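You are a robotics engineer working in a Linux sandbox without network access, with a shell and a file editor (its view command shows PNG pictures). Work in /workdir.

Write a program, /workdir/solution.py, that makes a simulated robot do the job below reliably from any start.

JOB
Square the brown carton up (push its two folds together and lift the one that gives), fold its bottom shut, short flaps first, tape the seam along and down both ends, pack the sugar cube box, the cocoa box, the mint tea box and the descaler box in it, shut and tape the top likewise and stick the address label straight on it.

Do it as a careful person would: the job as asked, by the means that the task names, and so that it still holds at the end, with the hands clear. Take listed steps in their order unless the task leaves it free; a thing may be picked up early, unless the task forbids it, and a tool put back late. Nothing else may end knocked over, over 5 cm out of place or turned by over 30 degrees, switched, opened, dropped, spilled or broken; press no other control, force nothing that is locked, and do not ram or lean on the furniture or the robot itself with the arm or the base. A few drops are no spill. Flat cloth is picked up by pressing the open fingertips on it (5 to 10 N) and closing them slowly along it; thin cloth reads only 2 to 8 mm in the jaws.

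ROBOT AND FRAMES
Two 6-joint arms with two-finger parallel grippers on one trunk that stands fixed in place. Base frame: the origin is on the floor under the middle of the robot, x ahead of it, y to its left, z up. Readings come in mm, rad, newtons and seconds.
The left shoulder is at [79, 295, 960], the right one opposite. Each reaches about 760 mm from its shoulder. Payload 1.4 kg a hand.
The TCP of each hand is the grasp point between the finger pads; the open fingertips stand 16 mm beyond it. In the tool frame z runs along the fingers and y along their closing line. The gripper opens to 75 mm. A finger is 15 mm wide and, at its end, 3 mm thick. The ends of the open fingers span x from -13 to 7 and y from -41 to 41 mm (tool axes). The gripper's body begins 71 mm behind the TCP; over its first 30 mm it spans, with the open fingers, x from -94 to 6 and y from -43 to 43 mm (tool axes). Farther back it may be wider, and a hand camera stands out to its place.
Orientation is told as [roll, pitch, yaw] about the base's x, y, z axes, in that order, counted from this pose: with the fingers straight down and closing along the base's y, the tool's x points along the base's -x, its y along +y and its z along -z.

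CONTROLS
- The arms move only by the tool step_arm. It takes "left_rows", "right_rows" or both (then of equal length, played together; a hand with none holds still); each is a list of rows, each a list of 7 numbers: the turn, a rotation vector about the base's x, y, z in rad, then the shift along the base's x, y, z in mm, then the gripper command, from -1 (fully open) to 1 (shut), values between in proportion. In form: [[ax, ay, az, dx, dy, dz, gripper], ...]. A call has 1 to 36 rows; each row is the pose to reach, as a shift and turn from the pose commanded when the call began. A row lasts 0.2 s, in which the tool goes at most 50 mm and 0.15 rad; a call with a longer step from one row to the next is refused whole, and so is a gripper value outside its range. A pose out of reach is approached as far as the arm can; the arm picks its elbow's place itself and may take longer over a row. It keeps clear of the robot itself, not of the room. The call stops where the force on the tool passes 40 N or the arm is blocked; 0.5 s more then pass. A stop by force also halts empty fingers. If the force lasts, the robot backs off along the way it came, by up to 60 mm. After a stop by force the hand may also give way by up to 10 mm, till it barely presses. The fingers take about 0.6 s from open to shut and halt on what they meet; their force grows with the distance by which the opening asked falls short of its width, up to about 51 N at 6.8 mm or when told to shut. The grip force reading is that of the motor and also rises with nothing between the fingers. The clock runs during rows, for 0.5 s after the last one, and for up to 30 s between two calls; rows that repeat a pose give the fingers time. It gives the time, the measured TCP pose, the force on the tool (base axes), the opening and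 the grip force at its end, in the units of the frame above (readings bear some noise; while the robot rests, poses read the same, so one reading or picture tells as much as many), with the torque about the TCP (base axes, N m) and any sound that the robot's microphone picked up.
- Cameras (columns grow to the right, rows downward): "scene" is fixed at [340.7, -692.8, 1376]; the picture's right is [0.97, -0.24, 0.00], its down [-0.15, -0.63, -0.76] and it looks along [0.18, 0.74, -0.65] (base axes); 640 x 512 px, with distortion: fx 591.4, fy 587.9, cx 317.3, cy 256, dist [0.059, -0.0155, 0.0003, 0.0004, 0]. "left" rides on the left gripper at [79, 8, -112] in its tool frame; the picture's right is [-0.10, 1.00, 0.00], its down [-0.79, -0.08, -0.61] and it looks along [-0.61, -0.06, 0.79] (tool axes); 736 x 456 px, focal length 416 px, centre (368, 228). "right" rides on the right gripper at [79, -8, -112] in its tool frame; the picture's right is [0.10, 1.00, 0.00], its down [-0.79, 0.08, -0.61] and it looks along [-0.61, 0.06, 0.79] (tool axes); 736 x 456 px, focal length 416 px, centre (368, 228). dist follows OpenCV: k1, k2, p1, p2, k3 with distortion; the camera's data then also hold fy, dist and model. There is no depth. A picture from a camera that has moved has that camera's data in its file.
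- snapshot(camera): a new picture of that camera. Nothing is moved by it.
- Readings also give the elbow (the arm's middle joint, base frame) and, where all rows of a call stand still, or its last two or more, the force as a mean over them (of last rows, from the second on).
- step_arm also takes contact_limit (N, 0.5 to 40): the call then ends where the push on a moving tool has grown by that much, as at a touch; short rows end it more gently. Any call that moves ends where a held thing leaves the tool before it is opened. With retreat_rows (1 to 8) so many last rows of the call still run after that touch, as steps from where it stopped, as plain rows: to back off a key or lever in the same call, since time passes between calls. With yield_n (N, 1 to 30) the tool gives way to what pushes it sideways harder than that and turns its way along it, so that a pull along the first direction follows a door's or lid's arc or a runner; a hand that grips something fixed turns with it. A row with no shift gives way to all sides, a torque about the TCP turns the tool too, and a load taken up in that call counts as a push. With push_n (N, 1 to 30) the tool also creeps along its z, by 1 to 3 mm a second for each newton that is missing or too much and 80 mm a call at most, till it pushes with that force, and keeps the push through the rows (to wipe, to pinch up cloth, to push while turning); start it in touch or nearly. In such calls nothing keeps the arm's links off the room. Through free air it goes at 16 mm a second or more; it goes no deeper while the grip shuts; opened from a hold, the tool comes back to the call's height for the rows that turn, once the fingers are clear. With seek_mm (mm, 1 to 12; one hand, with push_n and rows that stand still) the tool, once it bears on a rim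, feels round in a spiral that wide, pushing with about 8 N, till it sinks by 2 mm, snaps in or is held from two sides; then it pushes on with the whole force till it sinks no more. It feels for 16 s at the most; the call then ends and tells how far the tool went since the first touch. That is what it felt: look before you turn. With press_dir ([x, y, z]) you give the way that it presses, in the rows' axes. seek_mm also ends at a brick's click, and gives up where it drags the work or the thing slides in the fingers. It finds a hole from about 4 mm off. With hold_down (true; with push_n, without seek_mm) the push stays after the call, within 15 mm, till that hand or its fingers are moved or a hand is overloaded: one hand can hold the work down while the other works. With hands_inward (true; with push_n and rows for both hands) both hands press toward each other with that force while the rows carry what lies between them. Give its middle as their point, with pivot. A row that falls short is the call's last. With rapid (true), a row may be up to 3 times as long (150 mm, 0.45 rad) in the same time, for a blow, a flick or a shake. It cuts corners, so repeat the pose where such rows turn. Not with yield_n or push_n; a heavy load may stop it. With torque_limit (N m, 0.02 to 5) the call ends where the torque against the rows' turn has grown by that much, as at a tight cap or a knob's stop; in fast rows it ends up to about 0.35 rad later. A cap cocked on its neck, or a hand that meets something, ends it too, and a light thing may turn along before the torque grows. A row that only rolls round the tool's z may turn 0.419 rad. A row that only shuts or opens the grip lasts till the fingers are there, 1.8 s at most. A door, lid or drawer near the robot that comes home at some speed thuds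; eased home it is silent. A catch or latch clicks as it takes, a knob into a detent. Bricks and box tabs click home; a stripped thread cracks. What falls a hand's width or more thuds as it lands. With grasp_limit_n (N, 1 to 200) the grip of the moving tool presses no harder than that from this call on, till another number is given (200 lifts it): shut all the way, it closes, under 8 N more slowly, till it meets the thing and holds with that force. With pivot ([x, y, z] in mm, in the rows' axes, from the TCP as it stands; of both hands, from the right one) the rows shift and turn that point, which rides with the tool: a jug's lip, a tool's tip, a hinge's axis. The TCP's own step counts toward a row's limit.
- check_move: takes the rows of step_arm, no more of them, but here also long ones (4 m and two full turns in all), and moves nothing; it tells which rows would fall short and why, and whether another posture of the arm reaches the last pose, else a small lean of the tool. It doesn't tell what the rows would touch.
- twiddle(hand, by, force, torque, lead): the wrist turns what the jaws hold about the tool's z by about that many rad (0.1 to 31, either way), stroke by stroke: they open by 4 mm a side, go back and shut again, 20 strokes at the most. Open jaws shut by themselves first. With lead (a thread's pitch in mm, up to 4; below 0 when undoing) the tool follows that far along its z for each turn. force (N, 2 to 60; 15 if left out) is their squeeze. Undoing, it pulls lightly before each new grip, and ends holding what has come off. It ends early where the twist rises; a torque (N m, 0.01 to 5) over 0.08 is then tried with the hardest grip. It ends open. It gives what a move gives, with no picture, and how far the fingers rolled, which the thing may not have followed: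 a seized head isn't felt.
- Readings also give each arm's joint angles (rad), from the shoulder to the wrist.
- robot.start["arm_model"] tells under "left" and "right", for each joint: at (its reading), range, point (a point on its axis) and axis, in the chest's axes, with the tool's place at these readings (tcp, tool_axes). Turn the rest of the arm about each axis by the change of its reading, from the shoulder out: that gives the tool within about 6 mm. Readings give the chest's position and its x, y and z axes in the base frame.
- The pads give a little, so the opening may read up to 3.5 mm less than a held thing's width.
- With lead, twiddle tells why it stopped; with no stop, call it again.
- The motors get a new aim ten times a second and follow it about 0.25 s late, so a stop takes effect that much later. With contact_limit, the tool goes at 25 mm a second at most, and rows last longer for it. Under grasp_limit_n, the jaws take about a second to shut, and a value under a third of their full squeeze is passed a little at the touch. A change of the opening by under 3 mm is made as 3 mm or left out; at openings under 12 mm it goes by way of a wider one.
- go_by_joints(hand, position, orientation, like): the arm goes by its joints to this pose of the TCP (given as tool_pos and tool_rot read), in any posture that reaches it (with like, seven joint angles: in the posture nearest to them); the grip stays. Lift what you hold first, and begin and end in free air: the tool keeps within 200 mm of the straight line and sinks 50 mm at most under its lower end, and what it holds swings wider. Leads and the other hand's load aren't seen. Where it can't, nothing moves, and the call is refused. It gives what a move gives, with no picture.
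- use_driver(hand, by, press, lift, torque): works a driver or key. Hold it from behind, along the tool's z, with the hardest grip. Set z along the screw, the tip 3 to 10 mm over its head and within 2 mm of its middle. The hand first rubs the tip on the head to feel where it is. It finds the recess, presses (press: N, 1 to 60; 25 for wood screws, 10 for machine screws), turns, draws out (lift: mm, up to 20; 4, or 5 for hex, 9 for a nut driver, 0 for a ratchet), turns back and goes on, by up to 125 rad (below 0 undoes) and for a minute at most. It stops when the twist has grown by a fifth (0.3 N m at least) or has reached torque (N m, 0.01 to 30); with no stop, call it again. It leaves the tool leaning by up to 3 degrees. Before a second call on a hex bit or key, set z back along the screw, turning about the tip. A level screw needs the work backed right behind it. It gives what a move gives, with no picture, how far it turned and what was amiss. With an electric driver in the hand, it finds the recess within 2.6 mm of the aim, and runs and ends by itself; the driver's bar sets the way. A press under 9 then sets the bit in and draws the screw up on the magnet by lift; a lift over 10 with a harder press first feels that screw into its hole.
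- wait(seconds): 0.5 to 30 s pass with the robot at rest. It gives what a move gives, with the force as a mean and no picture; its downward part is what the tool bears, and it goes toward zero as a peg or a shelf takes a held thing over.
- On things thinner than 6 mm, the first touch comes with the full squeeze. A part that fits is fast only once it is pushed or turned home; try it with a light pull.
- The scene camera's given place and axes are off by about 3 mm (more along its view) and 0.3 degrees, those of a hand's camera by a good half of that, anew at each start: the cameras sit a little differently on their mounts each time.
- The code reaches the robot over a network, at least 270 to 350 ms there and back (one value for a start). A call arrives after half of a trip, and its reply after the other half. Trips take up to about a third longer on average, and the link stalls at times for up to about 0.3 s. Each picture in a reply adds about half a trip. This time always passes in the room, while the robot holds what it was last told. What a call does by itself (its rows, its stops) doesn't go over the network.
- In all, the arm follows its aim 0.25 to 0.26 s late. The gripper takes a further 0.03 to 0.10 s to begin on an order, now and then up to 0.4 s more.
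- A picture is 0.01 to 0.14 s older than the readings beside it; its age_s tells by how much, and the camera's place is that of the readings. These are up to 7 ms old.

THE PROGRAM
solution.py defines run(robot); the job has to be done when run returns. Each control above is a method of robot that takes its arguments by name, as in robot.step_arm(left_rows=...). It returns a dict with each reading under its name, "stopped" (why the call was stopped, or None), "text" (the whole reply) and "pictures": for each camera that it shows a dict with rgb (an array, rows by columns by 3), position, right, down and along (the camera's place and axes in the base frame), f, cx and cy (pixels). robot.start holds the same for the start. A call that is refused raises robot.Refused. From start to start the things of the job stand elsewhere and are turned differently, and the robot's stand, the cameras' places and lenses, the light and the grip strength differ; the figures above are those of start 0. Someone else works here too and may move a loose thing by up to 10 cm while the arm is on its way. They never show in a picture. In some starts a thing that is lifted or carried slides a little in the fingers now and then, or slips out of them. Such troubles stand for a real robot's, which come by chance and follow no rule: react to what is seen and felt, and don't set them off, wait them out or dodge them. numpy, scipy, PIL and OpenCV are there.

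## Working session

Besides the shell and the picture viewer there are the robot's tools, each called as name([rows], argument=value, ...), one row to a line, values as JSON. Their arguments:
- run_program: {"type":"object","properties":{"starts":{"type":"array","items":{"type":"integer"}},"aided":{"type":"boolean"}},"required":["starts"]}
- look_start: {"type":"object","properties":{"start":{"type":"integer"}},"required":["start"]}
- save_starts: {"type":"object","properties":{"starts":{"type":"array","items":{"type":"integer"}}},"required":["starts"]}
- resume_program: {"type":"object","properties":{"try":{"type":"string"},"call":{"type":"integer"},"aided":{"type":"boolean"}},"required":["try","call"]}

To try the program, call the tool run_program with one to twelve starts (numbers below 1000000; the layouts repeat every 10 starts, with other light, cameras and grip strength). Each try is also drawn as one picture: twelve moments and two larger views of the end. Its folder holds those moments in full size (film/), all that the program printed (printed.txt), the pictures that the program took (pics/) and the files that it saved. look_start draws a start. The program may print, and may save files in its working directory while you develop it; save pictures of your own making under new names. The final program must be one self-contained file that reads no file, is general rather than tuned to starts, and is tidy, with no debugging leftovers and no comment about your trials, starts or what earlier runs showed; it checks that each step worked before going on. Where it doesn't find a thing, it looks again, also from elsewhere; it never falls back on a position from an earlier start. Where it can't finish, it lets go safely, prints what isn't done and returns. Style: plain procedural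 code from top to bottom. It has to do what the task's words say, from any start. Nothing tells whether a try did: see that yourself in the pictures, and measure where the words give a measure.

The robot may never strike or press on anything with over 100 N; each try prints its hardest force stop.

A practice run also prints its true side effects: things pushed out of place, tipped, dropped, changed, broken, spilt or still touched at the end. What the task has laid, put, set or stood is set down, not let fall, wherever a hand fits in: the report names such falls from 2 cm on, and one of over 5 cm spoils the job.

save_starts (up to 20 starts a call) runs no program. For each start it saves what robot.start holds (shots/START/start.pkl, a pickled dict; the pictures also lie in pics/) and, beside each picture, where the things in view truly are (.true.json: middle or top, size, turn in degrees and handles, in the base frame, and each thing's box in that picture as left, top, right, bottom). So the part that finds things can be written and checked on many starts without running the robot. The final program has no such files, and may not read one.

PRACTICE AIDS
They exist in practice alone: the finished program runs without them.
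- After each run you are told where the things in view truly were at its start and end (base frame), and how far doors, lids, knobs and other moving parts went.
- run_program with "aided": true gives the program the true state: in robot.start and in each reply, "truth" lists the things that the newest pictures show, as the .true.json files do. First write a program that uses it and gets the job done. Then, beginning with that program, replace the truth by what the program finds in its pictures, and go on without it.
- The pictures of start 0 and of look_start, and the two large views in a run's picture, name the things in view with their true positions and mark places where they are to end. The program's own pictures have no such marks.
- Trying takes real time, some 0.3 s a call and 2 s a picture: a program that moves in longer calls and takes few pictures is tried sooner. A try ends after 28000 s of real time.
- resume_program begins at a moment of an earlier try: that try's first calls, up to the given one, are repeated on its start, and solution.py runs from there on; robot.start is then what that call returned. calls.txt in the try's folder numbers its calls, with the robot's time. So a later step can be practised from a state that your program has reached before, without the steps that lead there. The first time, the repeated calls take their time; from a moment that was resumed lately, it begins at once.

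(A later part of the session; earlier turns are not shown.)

```bash
cd /workdir && cat vis.py aid.py exp.py
```

```text
TH=3.2
CORN=np.array([(a,b,c) for a in(0,1) for b in(0,1) for c in(0,1)],float)
EDG=np.array([(i,j) for i in range(8) for j in range(i+1,8) if bin(i^j).count('1')==1])
def slab(o,a,b,c): return o+CORN@np.array([a,b,c])
def panels(skew,flaps=np.zeros(8)):
    """carton frame: origin mid of front wall's outer face, x along it (left fold at -x), y bottom->top, z inward.
    flaps: bottom front,right,back,left then top"""
    d=np.array([np.cos(skew),0,np.sin(skew)])*150
    c=[np.array([-105,0,TH]),np.array([105,0,TH])]; c+=[c[1]+d,c[0]+d]
    out=[]; fl=[[],[]]
    for i in range(4):
        a,b=c[i],c[(i+1)%4]; e=unit(b-a); n=np.array([e[2],0,-e[0]]); hh=47. if i%2 else 50.5
        out.append(slab(a-EY*hh,b-a,EY*2*hh,n*TH))
        for k,s in enumerate((-1,1)):
            f=flaps[4*k+i]; v=EY*s*np.cos(f)-n*np.sin(f); m=n*np.cos(f)+EY*s*np.sin(f)
            fl[k].append(slab(a+e*3+EY*s*hh+n*TH/2-m*TH/2,b-a-6*e,v*76.3,m*TH))
    return np.array(out+fl[0]+fl[1])
def proj(p,X,C=None):
    Q=ap(inv(p['pose'] if C is None else C),X); z=np.maximum(Q[...,2],5); x=Q[...,0]/z; y=Q[...,1]/z
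    if 'dist' in p:
        k1,k2,p1,p2,k3=p['dist']; r=np.minimum(x*x+y*y,1.5); g=1+r*(k1+r*(k2+r*k3))
        x,y=x*g+2*p1*x*y+p2*(r+2*x*x),y*g+p1*(r+2*y*y)+2*p2*x*y
    return np.stack([x*p['f']+p['cx']-PIXOFF,y*p.get('fy',p['f'])+p['cy']-PIXOFF],-1)
PIXOFF=0.5
def sample(img,u): 
    return cv2.remap(img,u[...,0].astype('f4').reshape(len(u),-1),u[...,1].astype('f4').reshape(len(u),-1),cv2.INTER_LINEAR,borderMode=cv2.BORDER_REPLICATE).reshape(u.shape[:-1]+img.shape[2:])
def brown(p):
    a=cv2.GaussianBlur(p['rgb'].astype('f4'),(0,0),0.7); return a[...,0]-a[...,2]
def outline(p,B,C=None,step=8.,valid=None):
    H,W=p['rgb'].shape[:2]; U=proj(p,B,C); m=np.zeros((2*H,2*W),'u1')
    for u in U: cv2.fillConvexPoly(m,cv2.convexHull(np.clip((u*2+0.5)*4,-1e5,1e5).astype('i4')),1,shift=2)
    idx=[]
    for k,b in enumerate(B):
        for i,j in EDG:
            n=int(np.linalg.norm(b[i]-b[j])/step)
            idx+=[(k*8+i,k*8+j,(t+0.5)/n) for t in range(n)]
    idx=np.array(idx); I,J,t=idx[:,0].astype(int),idx[:,1].astype(int),idx[:,2:]
    V=B.reshape(-1,3); X=V[I]*(1-t)+V[J]*t; u=proj(p,X,C); d=proj(p,X+(V[J]-V[I])*0.01,C)-u
    n=np.c_[d[:,1],-d[:,0]]/np.maximum(np.linalg.norm(d,axis=1,keepdims=True),1e-9)
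    def ins(o): q=np.round((u+n*o)*2+0.5).astype(int); return m[np.clip(q[:,1],0,2*H-1),np.clip(q[:,0],0,2*W-1)]>0
    a=ins(0.7)|ins(3)|ins(6); b=ins(-0.7)|ins(-3)|ins(-6); n[a]*=-1
    keep=(a!=b)&(u[:,0]>4)&(u[:,0]<W-5)&(u[:,1]>4)&(u[:,1]<H-5)
    if valid is not None: keep&=valid[np.clip(u[:,1].astype(int),0,H-1),np.clip(u[:,0].astype(int),0,W-1)]
    return I[keep],J[keep],t[keep],u[keep],n[keep]
def edges(F,u,n,rad,valid=None,thr=4):
    o=np.arange(-rad-1,rad+1.1,0.5); pr=sample(F,u[:,None]+n[:,None]*o[None,:,None])
    g=(pr[:,:-4]-pr[:,4:]); o=o[2:-2]
    k=np.clip((g*(1-0.3*abs(o)/rad)).argmax(1),1,len(o)-2); i=np.arange(len(u))
    a,b,c=g[i,k-1],g[i,k],g[i,k+1]; off=o[k]+0.25*np.clip((a-c)/np.minimum(a-2*b+c,-1e-6),-2,2)
    e=u+n*off[:,None]; ok=b>thr
    if valid is not None: ok&=valid[np.clip(e[:,1].astype(int),0,F.shape[0]-1),np.clip(e[:,0].astype(int),0,F.shape[1]-1)]
    return e,ok
def draw(p,B,C=None,col=(0,255,0),img=None):
    img=p['rgb'].copy() if img is None else img
    for u in proj(p,B,C):
        for i,j in EDG: cv2.line(img,tuple((u[i]*4).astype(int).clip(-9999,9999).tolist()),tuple((u[j]*4).astype(int).clip(-9999,9999).tolist()),col,1,cv2.LINE_AA,2)
    return img

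FINGER=np.array([(7,0,16),(-13,0,16),(7,3.5,16),(-13,3.5,16),(7,0,-71),(7,23,-62),(7,23,-71),(7,6,-8),(-62,0,-48),(-62,0,-71),(-62,23,-62),(-62,23,-71)],float)
def handparts(w):
    out=[]
    for s in(1,-1):
        f=FINGER*[1,s,1]+[0,s*w/2,0]; out.append(f)
        out.append(slab(np.array([-96,s*w/2,-72.]),EX*60,EY*s*24,EZ*22))
        out.append(slab(np.array([-36,s*(w/2+23),-80.]),EX*44,EY*-s*62,EZ*18))
    out.append(slab(np.array([-94,-43,-101.]),EX*100,EY*86,EZ*30))
    out.append(slab(np.array([-76,-32,-240.]),EX*64,EY*64,EZ*140))
    return out
def paint(m,p,X,C=None):
    if ap(inv(p['pose'] if C is None else C),X)[:,2].min()>15:
        cv2.fillConvexPoly(m,cv2.convexHull(np.clip(proj(p,X,C),-5e3,5e3).astype('i4')),1)
def fingerfree(p,grow=12):
    m=np.zeros(p['rgb'].shape[:2],'u1')
    for X in handparts(p['width'])[:-1]: paint(m,p,X,p['mount'])
    return cv2.dilate(m,np.ones((2*grow+1,2*grow+1),'u1'))==0
def backproj(p,u,z):
    K=np.array([[p['f'],0,p['cx']-PIXOFF],[0,p.get('fy',p['f']),p['cy']-PIXOFF],[0,0,1]])
    x=cv2.undistortPoints(np.asarray(u,float).reshape(-1,1,2),K,np.array(p.get('dist',np.zeros(5)),float))[:,0]
    d=np.c_[x,np.ones(len(x))]@p['pose'][:3,:3].T; o=p['pose'][:3,3]
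    return o+d*((z-o[2])/d[:,2])[:,None]
def topview(p,z,x0,x1,y0,y1,s=0.5):
    X,Y=np.meshgrid(np.arange(x0,x1,1/s),np.arange(y0,y1,1/s))
    u=proj(p,np.stack([X,Y,X*0+z],-1)).astype('f4')
    return cv2.remap(p['rgb'],u[...,0],u[...,1],cv2.INTER_LINEAR)
def iscard(rgb):
    a=cv2.GaussianBlur(rgb.astype('f4'),(0,0),1); R,Gr,B=a.transpose(2,0,1); s=R+Gr+B+1
    return ((R-B)/s>0.08)&((R-B)/s<0.29)&((Gr-B)/(R-B+1e-3)>0.33)&((Gr-B)/(R-B+1e-3)<0.75)&(R-B>10)
FLAT=panels(np.radians(2.2))
def fitpose(p,B,C,rads,valid=None):
    F=brown(p); V=B.reshape(-1,3); x=np.zeros(6)
    for rad in rads:
        I,J,t,u,n=outline(p,B,C@dT(x),valid=valid)
        if len(u)<20: return C,np.eye(6),0.
        e,ok=edges(F,u,n,rad,valid,6); X=V[I]*(1-t)+V[J]*t
        f=lambda x: np.r_[((proj(p,X,C@dT(x))-e)*n).sum(1)[ok],x*0.01*rad]
        s=least_squares(f,x,loss='cauchy',f_scale=rad/4); x=s.x
    return C@dT(x),s.jac.T@s.jac,(abs(f(x)[:-6])<1.2).sum()/len(u)
def find_flat(p):
    m=cv2.morphologyEx(iscard(topview(p,760,150,800,-500,400)).astype('u1'),cv2.MORPH_CLOSE,np.ones((5,5),'u1'))
    m=cv2.morphologyEx(m,cv2.MORPH_OPEN,np.ones((15,15),'u1'))
    c=max(cv2.findContours(m,cv2.RETR_EXTERNAL,cv2.CHAIN_APPROX_NONE)[0],key=cv2.contourArea)
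    (cx,cy),(a,b),ang=cv2.minAreaRect(c); yaw=np.radians(ang+(90 if b>a else 0)); yaw=yaw%np.pi-np.pi
    TC=T([150+2*cx,-500+2*cy,750],Rz(yaw))@T([-75,0,0]); x=np.zeros(3); F=brown(p)
    pose=lambda x: TC@T([x[0],x[1],0],Rz(x[2]/200))
    for rad in (12,6,3,2):
        I,J,t,u,n=outline(p,ap(pose(x),FLAT)); e,ok=edges(F,u,n,rad); V=FLAT.reshape(-1,3); X=V[I]*(1-t)+V[J]*t
        f=lambda x: ((proj(p,ap(pose(x),X))-e)*n).sum(1)[ok]
        x=least_squares(f,x,loss='cauchy',f_scale=rad/4).x
    return pose(x),(abs(f(x))<1.2).sum()/len(u)
HANDPTS=np.array([(0,40,16),(0,-40,16),(-94,60,-60),(-94,-60,-60),(100,0,-112),(-44,0,-240.)])
def okpose(h,q):
    P=ap(fk(h,q),HANDPTS)
    return P[:,2].min()>850 and P[:,0].max()<620 and P[:,0].min()>200 and (P[:,1]*SIDE[h]).min()>-250
PRIOR=np.r_[2.5,6,6,8,6,8, 10,5,4,1.5,3,1.5, 2,2,3,0.8,0.8,0.8]
def calib_views(h,TC,q0,n):
    rng=np.random.default_rng(1)
    P=ap(TC,[(u,w,5) for u,w in [(-105,-120),(-105,0),(-105,120),(75,125),(75,-125),(255,-125),(255,0),(255,125)]])
    cand=[]
    for k in range(20000):
        q=rng.uniform(LIM[:,0]+0.15,LIM[:,1]-0.15); q[0]=rng.uniform(-0.3,1.3); q[2]=rng.uniform(0.6,2.6)
        q[3]=rng.uniform(1.9,3.5)-q[1]-q[2]
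        if abs(q[3])>1.4 or not okpose(h,q): continue
        C=fk(h,q)@CAM[h]; X=ap(inv(C),P)
        if X[:,2].min()<80 or X[:,2].mean()>420: continue
        u=X[:,:2]/X[:,2:]*416+[368,228]
        vis=(u[:,0]>15)&(u[:,0]<720)&(u[:,1]>15)&((u[:,1]<160)|((u[:,1]<340)&(u[:,0]>275)&(u[:,0]<445))|((u[:,1]<270)&(abs(u[:,0]-368)>260)))
        if vis.sum()<5: continue
        J=[]
        for d in np.diag(PRIOR):
            E=inv(C)@basefix(h,d)@fk(h,q+d[:6]/200)@CAM[h]@dT(d[12:]); J.append(np.r_[ap(E,X.mean(0))-X.mean(0),lg(E[:3,:3])*100])
        cand.append((q,np.array(J)@np.array(J).T))
        if len(cand)>=80: break
    H=np.eye(18); pick=[]
    for k in range(n):
        i=max(range(len(cand)),key=lambda i:np.linalg.slogdet(H+cand[i][1])[1]); q,Hi=cand.pop(i); H=H+Hi; pick.append(q)
    out=[]
    while pick:
        q=pick.pop(int(np.argmin([abs(q-q0).max() for q in pick])))
        if all(okpose(h,q0+(q-q0)*t) for t in np.linspace(0.1,1,10)): out.append(q); q0=q
    return out
def adjust(obs,TC):
    """obs: (picture, camera pose in carton frame, information)"""
    Ls=[np.linalg.cholesky(np.linalg.inv(np.linalg.inv(H)+np.diag([.5,.5,.5,1,1,1])*(0.02 if p['name']=='scene' else 0.3))).T for p,C,H in obs]
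    def f(x):
        c={'left':x[:18],'right':x[18:36],'scene':x[36:42]}; A=inv(TC@T([x[42],x[43],0],Rz(x[44]/200))); r=[]
        for (p,C,H),L in zip(obs,Ls):
            E=inv(C)@A@campose(p,c[p['name']]); r.append(L@np.r_[E[:3,3],lg(E[:3,:3])*200]*0.6)
        return np.concatenate(r+[x[:18]/PRIOR,x[18:36]/PRIOR,x[36:42]/[3,3,6,1,1,1],x[42:]/30])
    s=least_squares(f,np.r_[G.cal['left'],G.cal['right'],G.scene,0,0,0],loss='soft_l1',f_scale=2,max_nfev=10); x=s.x
    G.cal={'left':x[:18],'right':x[18:36]}; G.scene=x[36:42]
    for h in SIDE: G.goal[h]=posed(h,G.q[h])
    log('adjust rms',np.sqrt(np.mean(s.fun**2)).round(2),x[:18],x[18:36],x[36:])
    return TC@T([x[42],x[43],0],Rz(x[44]/200))
PARKQ=np.array([-0.9,0.0,1.7,1.2,1.57,0]); HOMEQ=np.array([0.3,0.2,1.5,1.2,1.57,0])
def park(*hs): jmove(**{h:posed(h,PARKQ) for h in hs or SIDE})
def home(*hs): jmove(**{h:posed(h,HOMEQ) for h in hs or SIDE})
def calibrate():
    park(); p=snap('scene'); TC,sc=find_flat(p); log('flat',TC[:3,3],np.degrees(lg(TC[:3,:3])),sc)
    C,H,sc=fitpose(p,FLAT,inv(TC)@p['pose'],(3,2)); obs=[(p,C,H)]
    for h in ('right','left'):
        home(h); scs=[]
        for k,q in enumerate(calib_views(h,TC,HOMEQ,12)):
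            jmove(quiet=True,**{h:posed(h,q)}); p=snap(h)
            C,H,sc=fitpose(p,FLAT,inv(TC)@p['pose'],(50,30,15,8,4,3),fingerfree(p)); scs.append(round(sc,2))
            if sc>0.75:
                obs.append((p,C,H))
                if k<3: TC=adjust(obs,TC)
        log(h,scs); TC=adjust(obs,TC)
        home(h); park(h)
    log('flat',TC[:3,3],np.degrees(lg(TC[:3,:3])))
    G.TC=TC
from scipy.spatial import ConvexHull
from functools import lru_cache
from scipy.sparse.csgraph import dijkstra
from scipy.spatial.distance import cdist
def handall(w):
    return handparts(w)+[slab(np.array([62,-24,-132.]),EX*36,EY*48,EZ*36),np.array([(x,y,z+dz) for x,z in((-12,-190),(70,-125)) for y in(-6,6) for dz in(-8,8)],float),slab(np.array([-84,-45,-290.]),EX*80,EY*90,EZ*90)]
@lru_cache(None)
def planes(w): return [np.unique(ConvexHull(X).equations.round(4),axis=0) for X in handall(w)]
def cloud(B,step=12.):
    out=[]
    for b in B:
        e=[b[4]-b[0],b[2]-b[0],b[1]-b[0]]; g=np.meshgrid(*[np.linspace(0,1,int(np.linalg.norm(v)/step)+2) if np.linalg.norm(v)>5 else [0.5] for v in e])
        out.append(b[0]+np.stack([x.ravel() for x in g],1)@np.array(e))
    return np.concatenate(out)
def clearance(M,w,P,skip=0.):
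    Q=ap(inv(M),P); Q=Q[(Q[:,2]<16-skip if skip else Q[:,2]<80)&(abs(Q[:,1])<140)]
    return min((Q@E[:,:3].T+E[:,3]).max(1).min() for E in planes(round(w))) if len(Q) else 99.
def lowest(M,w): return min(ap(M,X)[:,2].min() for X in handall(w)[1:3]+handall(w)[4:])
HANDBALLS=np.array([(-3,0,0,12),(-22,0,-42,36),(-44,0,-85,62),(-44,0,-150,38),(-44,0,-205,42),(80,0,-114,28),(30,0,-158,14)],float)
def balls(h,q,w):
    M,J=fk(h,q,True); B=HANDBALLS.copy(); B[:2,3]+=w/2
    links=[np.r_[a+(b-a)*t,r] for a,b,r,n in((J[0],J[1],38,4),(J[1],J[2],38,5),(J[2],J[3],42,1)) for t in np.linspace(0,1,n+1)[1:]]
    return np.r_[np.c_[ap(M,B[:,:3]),B[:,3]],links]
def body(h,q,w):
    B=balls(h,q,w); L=G.bulk[h]
    return B if L is None else np.r_[B,np.c_[ap(fk(h,q),L[:,:3]),L[:,3]]]
def apart(A,B): return (np.linalg.norm(A[:,None,:3]-B[None,:,:3],axis=2)-A[:,None,3]-B[None,:,3]).min()
def block(M,size): return ap(M,(CORN-0.5)*size)
def obstacles(*without):
    groups=[cloud([block(*t)]) for n,t in G.things.items() if n not in without]+[cloud([block(T([100,0,840]),[4,560,160])],25)]
    if 'carton' not in without: groups.append(cloud(ap(G.carton[0],panels(*G.carton[1:]))))
    return np.concatenate(groups),np.cumsum([0]+[len(g) for g in groups[:-1]])
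def free(h,q,w,obs,load=None):
    P,starts=obs; M=posed(h,q); B=balls(h,q,w)[7:]; low=lowest(M,w)-750
    if load is not None:
        L=np.c_[ap(M,load[:,:3]),load[:,3]]; B=np.r_[B,L]; low=min(low,(L[:,2]-L[:,3]).min()-745)
    d=(cdist(P,B[:,:3])-B[:,3]).min(1); Q=ap(inv(M),P); near=np.flatnonzero((Q[:,2]<70)&(Q[:,2]>-340)&(abs(Q[:,1])<110)&(abs(Q[:,0])<150))
    for E in planes(round(w)): d[near]=np.minimum(d[near],(Q[near]@E[:,:3].T+E[:,3]).max(1))
    return np.r_[np.minimum.reduceat(d,starts),low]
def route(h,goal,w,obs,other):
    """joint angles to pass through, by a lazy search over lifted and backed-off postures"""
    def spare(q): return np.r_[free(h,q,w,obs,G.bulk[h]),apart(body(h,q,w),other)]
    ends=[G.q[h],qread(h,goal)]; given=[spare(q) for q in ends]; nodes=list(ends); rng=np.random.default_rng(0)
    for M in (aim(h),goal):
        inward=unit(np.r_[[60,300*SIDE[h]]-M[:2,3],0])
        for back,up,near in ((40,0,0),(90,0,0),(0,50,0),(0,110,0),(0,180,0),(50,60,0),(80,130,0),(0,80,60),(0,160,80)):
            N=shift(M,-M[:3,2]*back+EZ*up+inward*near)
            if room(h,N)>0.05: nodes.append(qread(h,N))
    while len(nodes)<60:
        N=T(rng.uniform([250,-80,930],[520,420,1130])*[1,SIDE[h],1],hand(rng.uniform(-1.2,0.4)*SIDE[h],rng.uniform(0,1.2),rng.uniform(-1.2,1.2)))
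        if room(h,N)>0.1: nodes.append(qread(h,N))
    nodes=np.array(nodes); dist=abs(nodes[:,None]-nodes[None]).max(2)+0.05
    def lack(i,j):
        worst=0.
        for t in np.linspace(0,1,int(dist[i,j]/0.04)+2)[1:]:
            q=nodes[i]+(nodes[j]-nodes[i])*t
            need=np.minimum(28,np.min([s+50*abs(q-e).max() for s,e in zip(given,ends)],0))-3
            worst=max(worst,(need-spare(q)).max())
            if worst>25: break
        return worst
    known={}; cost=dist.copy()
    while True:
        before=dijkstra(cost,indices=1,return_predecessors=True)[1]; way=[0]
        while way[-1]!=1: way.append(before[way[-1]])
        new=[e for e in zip(way,way[1:]) if e not in known]
        if not new: return nodes[way],max(known[e] for e in zip(way,way[1:]))
        i,j=new[0]; known[i,j]=known[j,i]=lack(i,j); cost[i,j]=cost[j,i]=dist[i,j]+known[i,j]
def travel(grips={},without=(),**goals):
    obs=obstacles(*without)
    for h,M in goals.items():
        assert room(h,M)>0,(h,qread(h,M))
        o='left' if h=='right' else 'right'; w=max(width(h),(1-grips.get(h,1))*37.5)
        way,lack=route(h,M,w,obs,body(o,G.q[o],width(o))); path=[]; log('travel',h,len(way)-2,'lack %.0f'%lack)
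        for a,b in zip(way,way[1:]):
            n=2
            while True:
                Q=[posed(h,a+(b-a)*i/n) for i in range(n+1)]
                if max(nsteps(x,y,42,0.13) for x,y in zip(Q,Q[1:]))==1: break
                n+=1+n//6
            path+=Q[1:]+Q[-1:]
        half=len(path)//2; path+=path[-1:]*max(0,4-half)
        play({h:path},{h:[G.grip[h]]*half+[grips.get(h,G.grip[h])]*(len(path)-half)},True)
G.things={}; G.bulk={h:None for h in SIDE}
def viewpoint(h,target,az,el,dist,row=110):
    """the reachable, free pose of the hand whose camera comes nearest to this way of looking at the target"""
    obs=obstacles(); ways=[(a,e,d) for a in np.arange(-3.1,3.2,0.2) for e in np.arange(-0.6,0.61,0.15) for d in (1,1.2,1.45) if 0.1<el+e<1.5]
    for a,e,d in sorted(ways,key=lambda w:abs(w[0])*0.4+abs(w[1])+w[2]):
        M=view(h,target,az+a,el+e,dist*d,row)
        if room(h,M)>0.1 and M[0,3]>180 and free(h,qread(h,M),75,obs).min()>25: return M
NAMES=['front','right','back','left']
def truth_carton(prev=None):
    t={k.replace('brown carton','').strip():v for k,v in G.truth.items() if k.startswith('brown carton')}
    C,skew,fl=prev or G.carton; fl=fl.copy()
    for n in ('left wall','right wall'):
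        if n in t: skew=rad(t[n]['now'])
    if 'back wall' in t: skew=np.pi-rad(t['back wall']['now'])
    keys=['','right wall','back wall','left wall']+[f'{n} {e} flap' for e in('bottom','top') for n in NAMES]
    for i,k in enumerate(keys[4:]):
        if k in t: fl[i]=rad(t[k]['now'])
    P=panels(skew,fl).mean(1); idx=[i for i,k in enumerate(keys) if k in t]
    A=P[idx]; B=np.array([t[keys[i]]['centre'] for i in idx])
    R,_=Rot.align_vectors(B-B.mean(0),A-A.mean(0)); C=T(B.mean(0)-R.apply(A.mean(0)),R.as_matrix())
    return (C,skew,fl),len(idx),abs(ap(C,A)-B).max()
def report(tag=''):
    (C,skew,fl),n,e=truth_carton(); mid=ap(C,[75*np.cos(skew),0,TH+75*np.sin(skew)])
    log('   TRUE',tag,'mid',mid,'u',C[:3,0]*100,'w',C[:3,1]*100,'skew %.0f'%np.degrees(skew),'flaps',np.degrees(fl).round(),n,round(e,1))
    return C,skew,fl
def peek(tag='',cam='scene'):
    snap(cam); G.carton=report(tag); tell('leaflet','gun','feeder'); note(G.truth.values())
def note(ts):
    for t in ts:
        n=t['name']
        if not n.startswith('brown carton') or 'leaflet' in n:
            if 'size' in t and 'centre' in t and 'leaflet' not in n and (n in G.things or 'box' not in n and t['centre'][2]<830): G.things[n]=(T(t['centre'],Rz(rad(t.get('yaw',0)))),np.array(t['size'],float))
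def between(A,B,w=0):
    P=cloud([X for X in handall(w) if len(X)==8 ],8)
    return round(clearance(A,w,ap(B,P)))
def run(robot):
    load(robot,'071_start2/st_short'); catch_short(); save('caught'); fold_long(); save('long')
```

```bash
cd /workdir && cat job.py
```

```text
def hand(az,tilt,roll=0.): return Rz(az)@Ry(-tilt)@Rz(roll)@R0
def yawof(v): return np.arctan2(v[1],v[0])
def choose(h,make,options,need=0.12):
    best=None
    for o in options:
        Ms=make(o); m=min(room(h,M) for M in Ms)
        if m>=need: return Ms
        if best is None or m>best[0]: best=(m,Ms)
    log('LOW MARGIN',h,best[0]); return best[1]
def open_folds(goal):
    C=G.carton[0]; lean={}
    def finger(h,C,u,z,tilt,F=(0,0)):
        s=SIDE[h]; edge=np.array([-3,-s*3.3,16])
        M=tip(ap(C,[u,0,z]),C[:3,:3]@Rz(np.pi/2)@Rx(-s*tilt)@Ry(-lean[h])@R0,edge)
        return press(h,M,C[:3,0]*F[0]*s-EZ*F[1],edge)
    def edge(h): return ap(inv(C),tipof(h,np.array([-3,-3.3*SIDE[h],16])))[::2]
    def span(): return np.linalg.norm(edge('left')-edge('right'))
    def leanfor(h,*pts):
        for lean[h] in np.arange(0,0.9,0.05):
            if min(room(h,finger(h,*p)) for p in pts)>0.15: break
        return lean[h]
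    late=leanfor('right',(goal,130,150,0,(5,3)),(goal,200,150,0))
    leanfor('left',(C,-118,2,.3),(C,-118,90,.3),(goal,-107,2,.35),(goal,-135,60,.4)); early=leanfor('right',(C,268,3,.25),(C,268,90,.25))
    travel(left=finger('left',C,-115,90,.3),right=finger('right',C,265,90,.25),grips={'left':1,'right':1})
    move(left=finger('left',C,-115,14,.3),right=finger('right',C,265,14,.25),v=15); settle('left','right')
    zl=2+10*lean['left']
    move(left=finger('left',C,-112,zl,.3,(0,3)),right=finger('right',C,262,2+10*lean['right'],.25,(0,3)),v=4)
    floor=edge('right')[1]; log('table',edge('left'),edge('right'))
    zr=floor+6
    move(right=finger('right',C,262,zr,.25),v=4); settle('right',tol=0.7,n=4)
    def both(F,lift=0): return dict(left=finger('left',C,-105,zl,.3,(F,3)),right=finger('right',C,255-lift*lift/500,zr+lift,.25,(F,F*lift/360)))
    move(**both(5),v=6); log('touch',edge('left'),edge('right'),span())
    move(**both(20),v=12,hold=1); before=span(); log('pushed',edge('left'),edge('right'),span())
    move(**both(20,20),v=5,hold=1); log('lift',edge('left'),edge('right'),span())
    move(**both(20,42),v=5,hold=1); log('lift',edge('left'),edge('right'),span())
    def arc(deg,F,t,tilt,low):
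        lean['right']=early+(late-early)*t; a=rad(deg); D=interp(C,goal,t); p=np.array([107+150*np.cos(a),1+150*np.sin(a)-low]); d=unit(p+[105,0])
        return dict(left=finger('left',D,-105,zl,.3+0.1*t,(F*d[0]+2*(0<t),0)),right=finger('right',D,*p,tilt,F*d))
    for w in ((25,10,0,.2,0),(35,7,0,.1,0),(45,6,.3,0,2),(55,6,1,0,5),(70,5,1,0,10),(84,5,1,0,14)):
        move(**arc(*w),v=10,quiet=True); C0=C; C=interp(C,goal,w[2]); log(w[0],edge('left'),edge('right'),force('left'),force('right')); C=C0
    peek('held'); way=[arc(*w) for w in ((65,2,1,0,10),(50,1,1,0,8),(38,0,1,0,6),(32,0,1,0,3))]; U=goal[:3,0]
    move(**{h:[w[h] for w in way] for h in SIDE},v=12)
    move(left=[shift(aim('left'),-U*15+EZ*3),shift(aim('left'),-U*25+EZ*150)],right=[shift(aim('right'),U*15+EZ*5),shift(aim('right'),U*15+EZ*90)],v=15)
def overbend(amax):
    C,skew,_=G.carton; U=C[:3,0]; W=C[:3,1]; az=yawof(W)
    L=[tip(ap(C,p),hand(az-0.3,0.85,-np.pi/2)) for p in((30,-165,55),(30,-135,14),(30,-112,8),(30,-112,3))]
    def arc(t):
        R=Rz(az)@Rx(0.1)@Ry(-t)@R0; out=[]
        for a in np.r_[skew-0.25,np.linspace(skew,amax,10)]:
            lip=np.clip(np.pi/2-a,0,0.3)/0.3; n=np.array([np.sin(a),0,-np.cos(a)]); e=np.array([np.cos(a),0,np.sin(a)])
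            p=np.array([105,-15,TH])+(e*150+[6,0,-20])*lip+(e*128+n*6)*(1-lip)
            out.append((tip(ap(C,p),R),C[:3,:3]@-n*np.clip((a-skew)*5,0,4)))
        return out
    t=next(t for t in np.arange(0.1,0.9,0.05) if min(room('right',M) for M,F in arc(t))>0.12); A=arc(t)
    first=shift(A[1][0],U*20)
    travel(left=L[0],right=shift(first,EZ*60),grips={'left':1,'right':1}); move(left=L[1],right=first,v=12); settle('left')
    move(left=L[2:],v=6); move(left=press('left',L[3],-EZ*9),v=12,hold=2); log('pin',ap(inv(C),tipof('left')))
    way=[press('right',M,F) for M,F in A[1:]]
    move(right=way[:5],v=10,hold=1); peek('mid')
    move(right=way[5:],v=10,hold=2); peek('held'); wait(20); peek('held'); log('push',ap(inv(C),tipof('right')),ap(inv(C),tipof('left')))
    back=[M for M,F in A[:3:-1]]
    move(right=back+[shift(back[-1],U*20+EZ*60)],v=12)
    move(left=[L[2],L[1],L[0]],v=12)

def middle():
    """frame at the carton's middle: x away from the robot, y to the left along the long walls, z up; and its half sizes along x and z"""
    C,skew,fl=G.carton; y=-C[:3,0]*np.sign(-C[1,0]); y[2]=0; y=unit(y)
    return T(ap(C,[75*np.cos(skew),0,TH+75*np.sin(skew)]),np.c_[np.cross(y,EZ),y,EZ])
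def tumble(place,high,low,grab,F,w=36):
    M=middle(); N=T([place[0],place[1],750+high],Ry(np.pi/2))
    def held(h,M,t,out=0.,F=0.):
        s=SIDE[h]; a=psi+t*np.pi/2; beta=np.arcsin(min(np.sin(rad(24)),0.215/max(-np.cos(a),0.01)))
        R=M[:3,:3]@Ry(psi-np.pi)@Rx(-s*(np.pi/2-beta))@Rz(s*np.pi/2)@R0
        P=tip(ap(M,[grab[0],s*(108+out),grab[1]]),R,np.array([7,0,16.]))
        return press(h,P,-M[:3,1]*s*F) if F else P
    def carried(t):
        A=interp(M,N,t); a=t*np.pi/2
        A[2,3]=750+low*np.cos(a)+high*np.sin(a)+24; return A,t
    way=[(shift(M,EZ*24),0)]+[carried(t) for t in np.linspace(0.05,1,20)]+[(shift(N,-EZ*2),1)]; best=-9
    for psi in rad([80,85,90,95,100,105,110]):
        m=min(room(h,P) for h in SIDE for P in [held(h,*A,0,F) for A in way[::2]+way[-2:]]+[held(h,M,0,20),held(h,M,0),held(h,N,1,12)])
        if m>best: best,keep=m,psi
    psi=keep; log('tumble',np.degrees(keep),best)
    travel(**{h:held(h,M,0,20) for h in SIDE},grips={h:gap(w) for h in SIDE})
    move(**{h:held(h,M,0,8) for h in SIDE},v=15); settle('left','right')
    move(**{h:held(h,M,0,0) for h in SIDE},v=4); move(**{h:held(h,M,0,0,F) for h in SIDE},v=8,hold=2); peek('clamped')
    for part in (way[:8],way[8:15],way[15:-1]):
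        move(**{h:[held(h,*A,0,F) for A in part] for h in SIDE},v=10); peek()
    move(**{h:held(h,*way[-1],0,F) for h in SIDE},v=4,hold=2); peek('down')
    move(**{h:[held(h,*way[-1]),held(h,N,1,12),shift(held(h,N,1,15),EZ*20)] for h in SIDE},v=8)
def touch(p,n,R,w=0.):
    """hand pose whose fingertips, centred on p, just reach the plane through p with the outward normal n"""
    m=R.T@n
    return tip(p+n*(abs(m[0])*10+abs(m[1])*(w/2+3.3)),R)
def splay():
    M=middle()
    def at(h,a,F=0.,off=0.,r=64):
        a=rad(a); s=SIDE[h]; e=np.array([0,s*np.sin(a),np.cos(a)]); n=M[:3,:3]@[0,-s*np.cos(a),np.sin(a)]
        R=M[:3,:3]@Rx(s*np.interp(a,[0,1,2],[0.12,0,-0.3]))@hand(0,lean[h])
        return press(h,touch(ap(M,[0,s*106.6,47]+e*r)+n*(1.6+off),n,R),-n*F)
    lean={}
    for h in SIDE:
        for lean[h] in np.arange(0.1,0.8,0.05):
            if room(h,at(h,0,0,16,100))>0.15: break
    log('splay',lean)
    travel(**{h:at(h,0,0,16,100) for h in SIDE},grips={h:1 for h in SIDE}); settle('left','right')
    move(**{h:[at(h,0,0,14),at(h,0,0,4)] for h in SIDE},v=10)
    for A in ((0,10,20),(30,40),(50,60),(70,80),(90,100),(110,120)):
        move(**{h:[at(h,a,np.interp(a,[0,30,120],[0,3.2,4.8])) for a in A] for h in SIDE},v=10,hold=1,quiet=True); peek(); log(A,[(round(np.degrees(np.arctan2(p[1],p[2]))),round(np.hypot(p[1],p[2]))) for p in [ap(inv(middle()),tipof(h))*[1,SIDE[h],1]-[0,106.6,47] for h in SIDE]])
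    wait(5); peek('held')
    move(**{h:[at(h,100,2.8),at(h,85,1.2),at(h,70),at(h,60,0,25)] for h in SIDE},v=10); peek('rest')
def fold_short(amax,hold):
    M=middle(); a0=max(-G.carton[2][[1,3,5,7]].min(),0)
    def at(h,a,F=0.,off=0.,r=60):
        a=rad(a); s=SIDE[h]; e=np.array([0,-s*np.sin(a),np.cos(a)]); n=M[:3,:3]@[0,s*np.cos(a),np.sin(a)]
        R=M[:3,:3]@hand(-s*az[h],np.interp(a,[0,1.2,2.3,2.65],[1.05,0.8,0.5,0.3]))
        return press(h,touch(ap(M,[0,s*106.6,47]+e*r)+n*(1.6+off),n,R),-n*F)
    az={}
    for h in SIDE:
        def worst(a):
            az[h]=a; return min(room(h,P) for P in [at(h,0,0,25+76*np.sin(a0),76*np.cos(a0)-18)]+[at(h,b,F) for b in(0,40,80,amax) for F in(0,5)])
        az[h]=max(np.arange(0.6,1.5,0.1),key=lambda a:min(worst(a),0.18)-0.05*abs(a-1.3)); log(h,az[h],worst(az[h]))
    way={h:[at(h,0,0,25+76*np.sin(a0),76*np.cos(a0)-18),at(h,0,0,8+76*np.sin(a0),76*np.cos(a0)-18)] for h in SIDE}
    travel(**{h:way[h][0] for h in SIDE},grips={h:1 for h in SIDE})
    move(**{h:way[h][1] for h in SIDE},v=12); settle('left','right')
    if a0>0.2: move(**{h:[at(h,0,1,26*np.sin(a0),40),at(h,0,2,8,56)] for h in SIDE},v=10); peek('up')
    move(**{h:[at(h,a,min(4,a/10+3*a0)) for a in range(0,61,10)] for h in SIDE},v=10)
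    move(**{h:[at(h,a,0.5+a/30+a0) for a in np.linspace(70,amax,9)] for h in SIDE},v=10,hold=2); peek('held'); wait(hold); peek('held')
    move(**{h:[at(h,amax-15,3.5),at(h,amax-30,2),at(h,0.6*amax),at(h,0.6*amax,0,30),shift(at(h,80,0,40),[0,SIDE[h]*30,50])] for h in SIDE},v=10); peek('rest')
def pushes(h,at=TIP):
    """the force that the hand exerts at this point, from how far its joints trail their command"""
    q=ik(h,meas(h)); J=jac(h,q,at)[:3]; e=ik(h,G.cmd[h])-q-G.lag[h]-G.trim[h]
    return np.linalg.lstsq(J.T/KJ[:,None]/FRIC[:,None],e/FRIC,rcond=None)[0]
def roll_flap(h,turn=None):
    M=middle(); s=SIDE[h]; N=M if turn is None else turn
    def at(M,a,back=0.,F=0.):
        a=rad(a); R=Ry(s*a)@hand(-s*np.pi/2,rad(70 if s>0 else 54),0 if s>0 else np.pi)
        P=M@T([-s*76.6,s*(88+back),50.5]+np.array([s*np.sin(a),0,np.cos(a)])*(48 if s>0 else 52),R)
        return press(h,P,-EZ*F) if F else P
    travel(**{h:at(M,0,50)},grips={h:gap(40)}); move(**{h:at(M,0,36)},v=12); settle(h); move(**{h:at(M,0)},v=10); settle(h)
    grip(h,1,5); peek('pinch')
    for A in ((3,10,20,30),(40,50,60),(70,82)):
        move(**{h:[at(M,a,0,3) for a in A]},v=8,w=0.07,hold=1); peek('held %d'%A[-1])
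    wait(3)
    move(**{h:[at(interp(M,N,t),a,0,F) for t,a,F in ((0,66,1.5),(0.25,62,1),(0.5,60,0.7),(0.75,58,0.7),(1,55,0.5),(1,46,0))]},v=8,w=0.06,hold=1); peek('back')
    grip(h,gap(16),4); move(**{h:[at(N,46,42),shift(at(N,46,60),EZ*15)]},v=10); G.carton=(N@inv(M)@G.carton[0],)+G.carton[1:]; peek('rest')
GUNBALLS=np.array([(0,0,0,30),(-50,15,0,38),(-105,59,0,62),(-180,32,0,22),(-230,32,0,22),(-280,32,0,22)],float)
NATURAL=T([-196.5,32.5,-7],Ry(-rad(35))@R0); FLIPPED=T([-190,32.5,-7],R0@Rz(np.pi))
def gunpose():
    M,_=G.things['red tape gun']; return M@T([141.5,-51,0])
def take_gun(GP):
    M=gunpose()@GP
    travel(right=shift(M,EZ*70),grips={'right':gap(50)}); move(right=shift(M,EZ*12),v=15); settle('right'); move(right=M,v=5); settle('right')
    grip('right',1,5); G.GP=GP; G.load['right']=(4.5,ap(inv(GP),[-125,50,0])); G.bulk['right']=np.c_[ap(inv(GP),GUNBALLS[:,:3]),GUNBALLS[:,3]]
    move(right=shift(M,EZ*25),v=8); G.things.pop('red tape gun')
def lay_gun(P):
    M=P@G.GP; move(right=shift(M,EZ*25),v=12); settle('right'); move(right=shift(M,EZ*3),v=5)
    G.load['right']=(0,None); G.bulk['right']=None; move(right=M,v=4,hold=2); grip('right',gap(50),4); move(right=shift(M,EZ*70),v=15)
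    G.things['red tape gun']=(P@T([-141.5,51,0]),np.array([307,125,58.]))
def straddle(M,y,z,F=0.):
    return press('left',tip(ap(M,[0,y,z]),M[:3,:3]@hand(-np.pi/2,0.55),np.array([7,0,16.])),-EZ*F)
def hold_flaps(M,y):
    travel(left=straddle(M,y,118),grips={'left':gap(68)}); move(left=straddle(M,y,100),v=10); settle('left')
    for z,F,w in [(88,1,66),(78,4,60),(68,7,52),(60,9,44),(54,11,38),(52,13,34)]:
        move(left=straddle(M,y,z,F),grips={'left':gap(w)},v=8,quiet=True)
    log('hold',ap(inv(M),tipof('left',np.array([7,0,16.]))))
def roller(M,y,z,lam,F=(0,0)):
    at=ap(inv(G.GP),[0,0,0])
    P=T(ap(M,[0,y,z]),gunR(yawof(M[:3,1]),rad(lam)))@G.GP
    return press('right',P,M[:3,1]*F[0]-EZ*F[1],at)
def rollerat(M): return ap(inv(M),ap(here('right')@inv(G.GP),[0,0,0]))
def st(tag,M): log(tag,'roller',rollerat(M),G.last['stopped'])
def round_corner(M,start,lam):
    """start -pi/2: up the first wall on to the top; 0: from the top down the last wall"""
    lead=6; p=first=rollerat(M)[1:]; normal=lambda a: np.array([np.sin(a),np.cos(a)])
    for k in range(16):
        sink=(first-p)@normal(start)
        if sink>20: return True
        a=start+np.arccos(np.clip(1-(sink-1)/17,0,1)); t=normal(a+np.pi/2); F=-3.5*normal(min(a+0.3*(sink>3),start+np.pi/2))+0.5*t
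        move(right=roller(M,*(p+lead*t),lam,(F[0],-F[1])),v=8,hold=1,quiet=True); st('corner %.0f %d'%(np.degrees(a),lead),M)
        p,before=rollerat(M)[1:],p; lead=lead+4 if (p-before)@t<2.5 else 6
    raise RuntimeError('corner')
def tape():
    M=middle(); at=ap(inv(G.GP),[0,0,0]); N=4.3; lam=57; R=hand(rad(-90),1.1)
    travel(right=roller(M,-150,10,0)); hold_flaps(M,45); peek('held'); M=middle()
    move(right=roller(M,-128,-3,0),v=10,quiet=True); settle('right',at=at)
    move(right=[roller(M,-119,-3,0),roller(M,-119,-3,0,(N,0))],v=4,hold=2,quiet=True); st('touch',M)
    move(right=roller(M,-119,42,0,(N,0)),v=4,hold=1,quiet=True); st('up',M)
    round_corner(M,-np.pi/2,0); top=rollerat(M)[2]
    move(right=[roller(M,-80,top,0,(0,N)),roller(M,-10,top,0,(0,N))],v=5,hold=1,quiet=True); st('top',M)
    move(left=[straddle(M,45,50,4),straddle(M,45,52),straddle(M,60,85)],v=10)
    travel(left=tip(ap(M,[140,30,100]),R),grips={'left':1})
    move(right=roller(M,92,top,lam,(0,N)),v=5,w=0.04,hold=1,quiet=True); st('top',M)
    pin=lambda z,F=0: press('left',tip(ap(M,[0,-25,z]),R),-EZ*F)
    move(left=[pin(90),pin(64)],v=12); settle('left'); move(left=[pin(58),pin(58,12)],v=8,hold=1)
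    round_corner(M,0,lam); y,z=rollerat(M)[1:]
    move(right=[roller(M,min(y,121),z,lam,(-N,0)),roller(M,121,-8,lam,(-N,0))],v=4,hold=1,quiet=True); st('down',M)
    y,z=rollerat(M)[1:]
    for l in (50,43,36,29,22):
        r=move(right=roller(M,y+max(0,42-l)*0.45,z,l,(-3,0)),v=4,w=0.04,hold=1,quiet=True)
        if 'snap' in r['text']: break
    move(right=[roller(M,y+15,z,l),roller(M,y+40,z+5,l+8)],v=6)
    move(left=[pin(58),pin(85)],v=12); rest('left'); peek('taped')
def cartoncloud(M=None):
    C,skew,fl=G.carton
    return cloud(ap(C if M is None else M@inv(middle())@C,panels(skew,fl)),10)
def shove(x,y,phi,F=4,z=0):
    M=middle(); N=T([x,y,M[2,3]],Rz(rad(phi-90)))
    def at(h,M,o,F=0.,off=0.):
        n=M[:3,1]*SIDE[h]; P=touch(ap(M,[0,SIDE[h]*(108+off),z]),n,hand(yawof(-n)+o[0],o[1]))
        return press(h,P,-n*F) if F else P
    def posture(h,M):
        P=cartoncloud(M)
        def score(o):
            m=min(room(h,at(h,M,o,*a)) for a in((F,),(0,25)))
            return m if m<0 else 10+min(m,0.2)*10+min(clearance(at(h,M,o),0,P,30),10)/5+min(lowest(at(h,M,o),0)-750,15)/5-abs(o[0])*0.5-abs(o[1]-0.9)*0.3
        return np.array(max([(a,t) for a in np.arange(-1.2,1.21,0.15) for t in(0.45,0.6,0.75,0.9,1.05,1.2)],key=score))
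    ends={h:(posture(h,M),posture(h,N)) for h in SIDE}; log('shove',ends)
    way=lambda h,t,*a: at(h,interp(M,N,t),ends[h][0]*(1-t)+ends[h][1]*t,*a)
    travel(**{h:way(h,0,0,25) for h in SIDE},grips={h:1 for h in SIDE})
    move(**{h:way(h,0,0,8) for h in SIDE},v=12); settle('left','right')
    move(**{h:[way(h,0),way(h,0,F)] for h in SIDE},v=5,hold=1)
    move(**{h:[way(h,t,F) for t in np.linspace(0.1,1,10)] for h in SIDE},v=8,hold=1)
    move(**{h:[way(h,1),way(h,1,0,25)] for h in SIDE},v=8); peek('shoved'); M=middle(); log('   at',M[:3,3],np.degrees(yawof(M[:3,1])))
def turned_gun(P,a): return P@T([-105.5,59,0],Rz(a))@T([105.5,-59,0])
def rest(*hs): travel(**{h:posed(h,PARKQ) for h in hs or SIDE})
def stand_up(x,y):
    M=middle(); N=T([x,y,750+53.7],M[:3,:3]@Ry(np.pi/2))
    def at(t,back=0.,F=0.):
        A=interp(M,N,t); a=t*np.pi/2; A[2,3]=750+53.7*np.sin(a)+78.2*np.cos(a)
        P=A@T([-114,-20,76.6],hand(-0.58,np.pi/2,-np.pi/2))@T([0,0,-back])
        return press('left',P,-EZ*F) if F else P
    ts=np.linspace(0,1,13)
    travel(left=at(0,60),grips={'left':gap(36)}); move(left=at(0,45),v=12); settle('left'); move(left=at(0),v=10); settle('left'); grip('left',1,5); peek('pinch')
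    for part in np.split(ts[1:],3): move(left=[at(t,0,-0.6*(1-t)) for t in part],v=10,w=0.06,hold=1); peek()
    move(left=at(1,0,0.5),v=5,hold=1); grip('left',gap(24),4); move(left=at(1,55),v=12); peek('stood')
SLOTS={'mint tea box':(31,-48,0.38),'descaler box':(-31,-48,0.38),'cocoa box':(31,48,0.06),'sugar cube box':(-31,48,0.06)}
def pack(name):
    x,y,tilt=SLOTS[name]; B,size=G.things[name]; M=middle(); lean=0.24*np.sign(x)
    grasp=T([6*np.sign(y),0,size[2]/2-3],hand(0,tilt)); P=B@grasp
    travel(left=shift(P,EZ*45),grips={'left':gap(min(75,size[1]+20))}); settle('left')
    move(left=P,v=8); settle('left'); grip('left',1,5,grasp_limit_n=25); log('box width',width('left'))
    G.things.pop(name); G.bulk['left']=np.c_[ap(inv(grasp),[(u*(size[0]/2-20),v*8,0) for u in(-1,0,1) for v in(-1,1)]),[26]*6]
    move(left=shift(P,EZ*55),v=12)
    def at(x,y,z,lean):
        pitch=max(0,np.interp(z,[-15,15,70],[0,0.2,0.4])-tilt)
        return M@T([x,y,z+size[2]/2+size[1]/2*abs(np.sin(lean))],Rz(-np.pi/2)@Rx(lean)@Ry(-pitch))@grasp
    travel(left=at(0,110,108,0)); peek('over')
    move(left=[at(0,0.6*y,70,0),at(x*0.9,y,15,lean)],v=12); settle('left'); peek('in')
    move(left=[at(x,y,-12,lean),at(x,y,-48,lean)],v=6); move(left=press('left',aim('left'),-EZ*1.2),v=5,hold=1); peek('down'); say('box')
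    G.bulk['left']=None; grip('left',gap(size[1]+9),4,grasp_limit_n=200)
    move(left=[at(x,y,-15,lean),at(x*0.8,y,10,lean),at(0,0.6*y,60,0),at(0,90,85,0)],v=12); peek('out'); say('box')
def handcloud(M,w):
    out=[]
    for X in handall(w):
        E=ConvexHull(X).simplices; t=np.array([(a,b,4-a-b) for a in range(5) for b in range(5-a)])/4
        out.append((t@X[E]).reshape(-1,3))
    return ap(M,np.concatenate(out))
def long_push(h,M,side,R,a,F=0.,off=0.):
    r=np.interp(a,[0,50],[57,62]); a=rad(a); e=np.array([-side*np.sin(a),0,np.cos(a)]); n=M[:3,:3]@[side*np.cos(a),0,np.sin(a)]
    return press(h,touch(ap(M,[side*76.6,0,50.5]+e*r)+n*(1.6+off),n,R),-n*F)
def long_posture(h,M,side,amax,other):
    P=np.r_[cloud([ap(M,slab(np.array([-78,-108,-52.]),EX*156,EY*216,EZ*102))]),other]
    def score(o):
        R=hand(*o); ways=[long_push(h,M,side,R,*w) for w in((0,0,25),(0,),(amax/2,),(amax,),(amax/2,5),(amax,6.5))]; m=min(room(h,X) for X in ways)
        if m<0.02: return m
        gaps=[clearance(X,0,P,30) for X in ways[1:4]]+[clearance(ways[1],0,ap(M,[[side*78,y,127] for y in range(-102,103,6)]),42),lowest(ways[3],0)-760]
        return 10+min(m,0.2)*12+min(*gaps,12)/5-abs(o[1]-1.1)*0.3-(hand(*o)[:,2]@M[:3,0])*side*0.4
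    o=max([(-SIDE[h]*a,t,r) for a in np.arange(0,2.01,0.2) for t in(0.7,0.9,1.1,1.3) for r in(0,np.pi/2,-np.pi/2)],key=score); log('long',h,o,score(o))
    return hand(*o)
LONGF=lambda a: np.interp(a,[0,30,80],[0,4.2,6.5])
def arcs(tag,hs):
    peek(tag); log('   tips',[(h,round(np.degrees(np.arctan2(p[0],p[2]))),round(np.hypot(p[0],p[2])),round(p[1])) for h in hs for p in [ap(inv(middle()),tipof(h))*[-SIDE[h],1,1]+[76.6,0,-50.5]]])
def catch_short():
    M=middle(); hold=lambda z,F=0: press('right',tip(ap(M,[-24,0,z]),M[:3,:3]@hand(0,0.4),np.array([7,0,16.])),-EZ*F)
    travel(right=hold(90),grips={'right':-1}); move(right=hold(70),v=10); settle('right'); move(right=[hold(48),hold(34,3)],v=6,hold=1); peek('hold')
    R=long_posture('left',M,1,68,handcloud(hold(34),75)); at=lambda *a: long_push('left',M,1,R,*a)
    travel(left=at(0,0,25),grips={'left':1}); move(left=at(0,0,8),v=12); settle('left')
    for A in ((0,10,20),(30,40),(50,60,70)): move(left=[at(a,LONGF(a)) for a in A],v=10,hold=1); arcs('far',['left'])
    wait(3); move(left=[at(55,2.5),at(40),at(35,0,25)],v=10); move(right=[hold(55),shift(hold(140),-M[:3,0]*25)],v=12); peek('caught')
def fold_long():
    M=middle(); amax=78; middleplane=ap(M,[[0,y,z] for y in range(-150,151,12) for z in range(60,260,12)])
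    R={h:long_posture(h,M,SIDE[h],amax,middleplane) for h in SIDE}; at=lambda h,*a: long_push(h,M,SIDE[h],R[h],*a)
    travel(**{h:at(h,0,0,25) for h in SIDE},grips={h:1 for h in SIDE}); move(**{h:at(h,0,0,8) for h in SIDE},v=12); settle('left','right')
    for A in ((0,10,20),(30,40),(50,60),(70,amax)): move(**{h:[at(h,a,LONGF(a)) for a in A] for h in SIDE},v=10,hold=1); arcs('both',SIDE)
    wait(4); move(**{h:[at(h,62,2.8),at(h,46),at(h,40,0,30)] for h in SIDE},v=10); peek('rest')
```

resume_program(try="071_start2", call=425, aided=true)

```text
start 2: the program ran to its end; ended at 1149 s after 39 calls; force stops 0; side effects: parcel front top is still touched; picture: runs/072_start2/film.png
truly, at the start (base frame, mm): brown carton middle [455.0, 44.0, 752.0], turned -90.0 degrees; sugar cube box middle [360.0, 244.0, 768.0], turned 0.0 degrees; brown carton inside top [410.0, 44.0, 828.0], turned -90.0 degrees; cocoa box middle [360.0, 344.0, 770.0], turned 0.0 degrees; mint tea box middle [485.0, 244.0, 770.0], turned 0.0 degrees; descaler box middle [485.0, 344.0, 765.0], turned 0.0 degrees; address label middle [614.0, 269.0, 825.0], turned -90.0 degrees; brown carton front bottom flap middle [366.0, 44.0, 752.0], turned to 0.0 degrees (shut 90.0, open 0.0); brown carton left bottom flap middle [370.0, 74.0, 758.0], turned to 0.0 degrees (shut 90.0, open 0.0); brown carton back bottom flap middle [366.0, -106.0, 761.0], turned to 0.0 degrees (shut 90.0, open 0.0); brown carton right bottom flap middle [370.0, -136.0, 754.0], turned to -0.0 degrees (shut 90.0, open 0.0); brown carton left wall middle [455.0, 74.0, 758.0], turned to 2.0 degrees (shut 90.0, open 0.0); brown carton back wall middle [455.0, -106.0, 761.0], turned to 178.0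 degrees (shut 90.0, open 0.0); brown carton right wall middle [455.0, -136.0, 754.0], turned to 2.0 degrees (shut 90.0, open 0.0); brown carton left top flap middle [540.0, 74.0, 758.0], turned to 0.0 degrees (shut 90.0, open 0.0); brown carton front top flap middle [544.0, 44.0, 752.0], turned to 0.0 degrees (shut 90.0, open 0.0)
truly, at the end (base frame, mm): brown carton middle [473.0, -39.0, 802.0], turned -59.0 degrees; sugar cube box middle [356.0, -61.0, 775.0], turned -60.0 degrees; brown carton inside top [407.0, -79.0, 758.0], turned -59.0 degrees; cocoa box middle [414.0, -21.0, 777.0], turned -59.0 degrees; mint tea box middle [464.0, -110.0, 777.0], turned -60.0 degrees; descaler box middle [404.0, -142.0, 772.0], turned -60.0 degrees; address label middle [614.0, 269.0, 825.0], turned -90.0 degrees; brown carton back top flap middle [345.0, -123.0, 891.0], turned to 1.5 degrees (shut 90.0, open 0.0); brown carton front top flap middle [463.0, -45.0, 890.0], turned to 17.0 degrees (shut 90.0, open 0.0); brown carton left top flap middle [374.0, -22.0, 851.0], turned to 87.6 degrees (shut 90.0, open 0.0); brown carton back wall middle [344.0, -123.0, 802.0], turned to 92.3 degrees (shut 90.0, open 0.0); brown carton right top flap middle [443.0, -142.0, 857.0], turned to 78.2 degrees (shut 90.0, open 0.0); brown carton left wall middle [353.0, 10.0, 802.0], turned to 87.7 degrees (shut 90.0, open 0.0); brown carton back bottom flap middle [377.0, -104.0, 752.0], turned to 90.0 degrees (shut 90.0, open 0.0); brown carton right wall middle [463.0, -173.0, 802.0], turned to 87.7 degrees (shut 90.0, open 0.0); brown carton front bottom flap middle [440.0, -59.0, 752.0], turned to 90.0 degrees (shut 90.0, open 0.0)
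truly, parts that move: brown carton front bottom flap turns from 90 (shut) to 0 (open) degrees: 0 at the start, 0 to 90.1 on the way, 90 at the end; brown carton left bottom flap turns from 90 (shut) to 0 (open) degrees: 0 at the start, 0 to 89.7 on the way, 89.7 at the end; brown carton back bottom flap turns from 90 (shut) to 0 (open) degrees: 0 at the start, 0 to 90 on the way, 90 at the end; brown carton right bottom flap turns from 90 (shut) to 0 (open) degrees: -0 at the start, -0 to 89.8 on the way, 89.7 at the end; brown carton left wall turns from 90 (shut) to 0 (open) degrees: 2 at the start, 2 to 87.7 on the way, 87.7 at the end; brown carton back wall turns from 90 (shut) to 0 (open) degrees: 178 at the start, 92.3 to 178 on the way, 92.3 at the end; brown carton right wall turns from 90 (shut) to 0 (open) degrees: 2 at the start, 2 to 87.7 on the way, 87.7 at the end; brown carton left top flap turns from 90 (shut) to 0 (open) degrees: 0 at the start, -71 to 132.1 on the way, 87.6 at the end
SAVED caught call 447
SAVED long call 464
```

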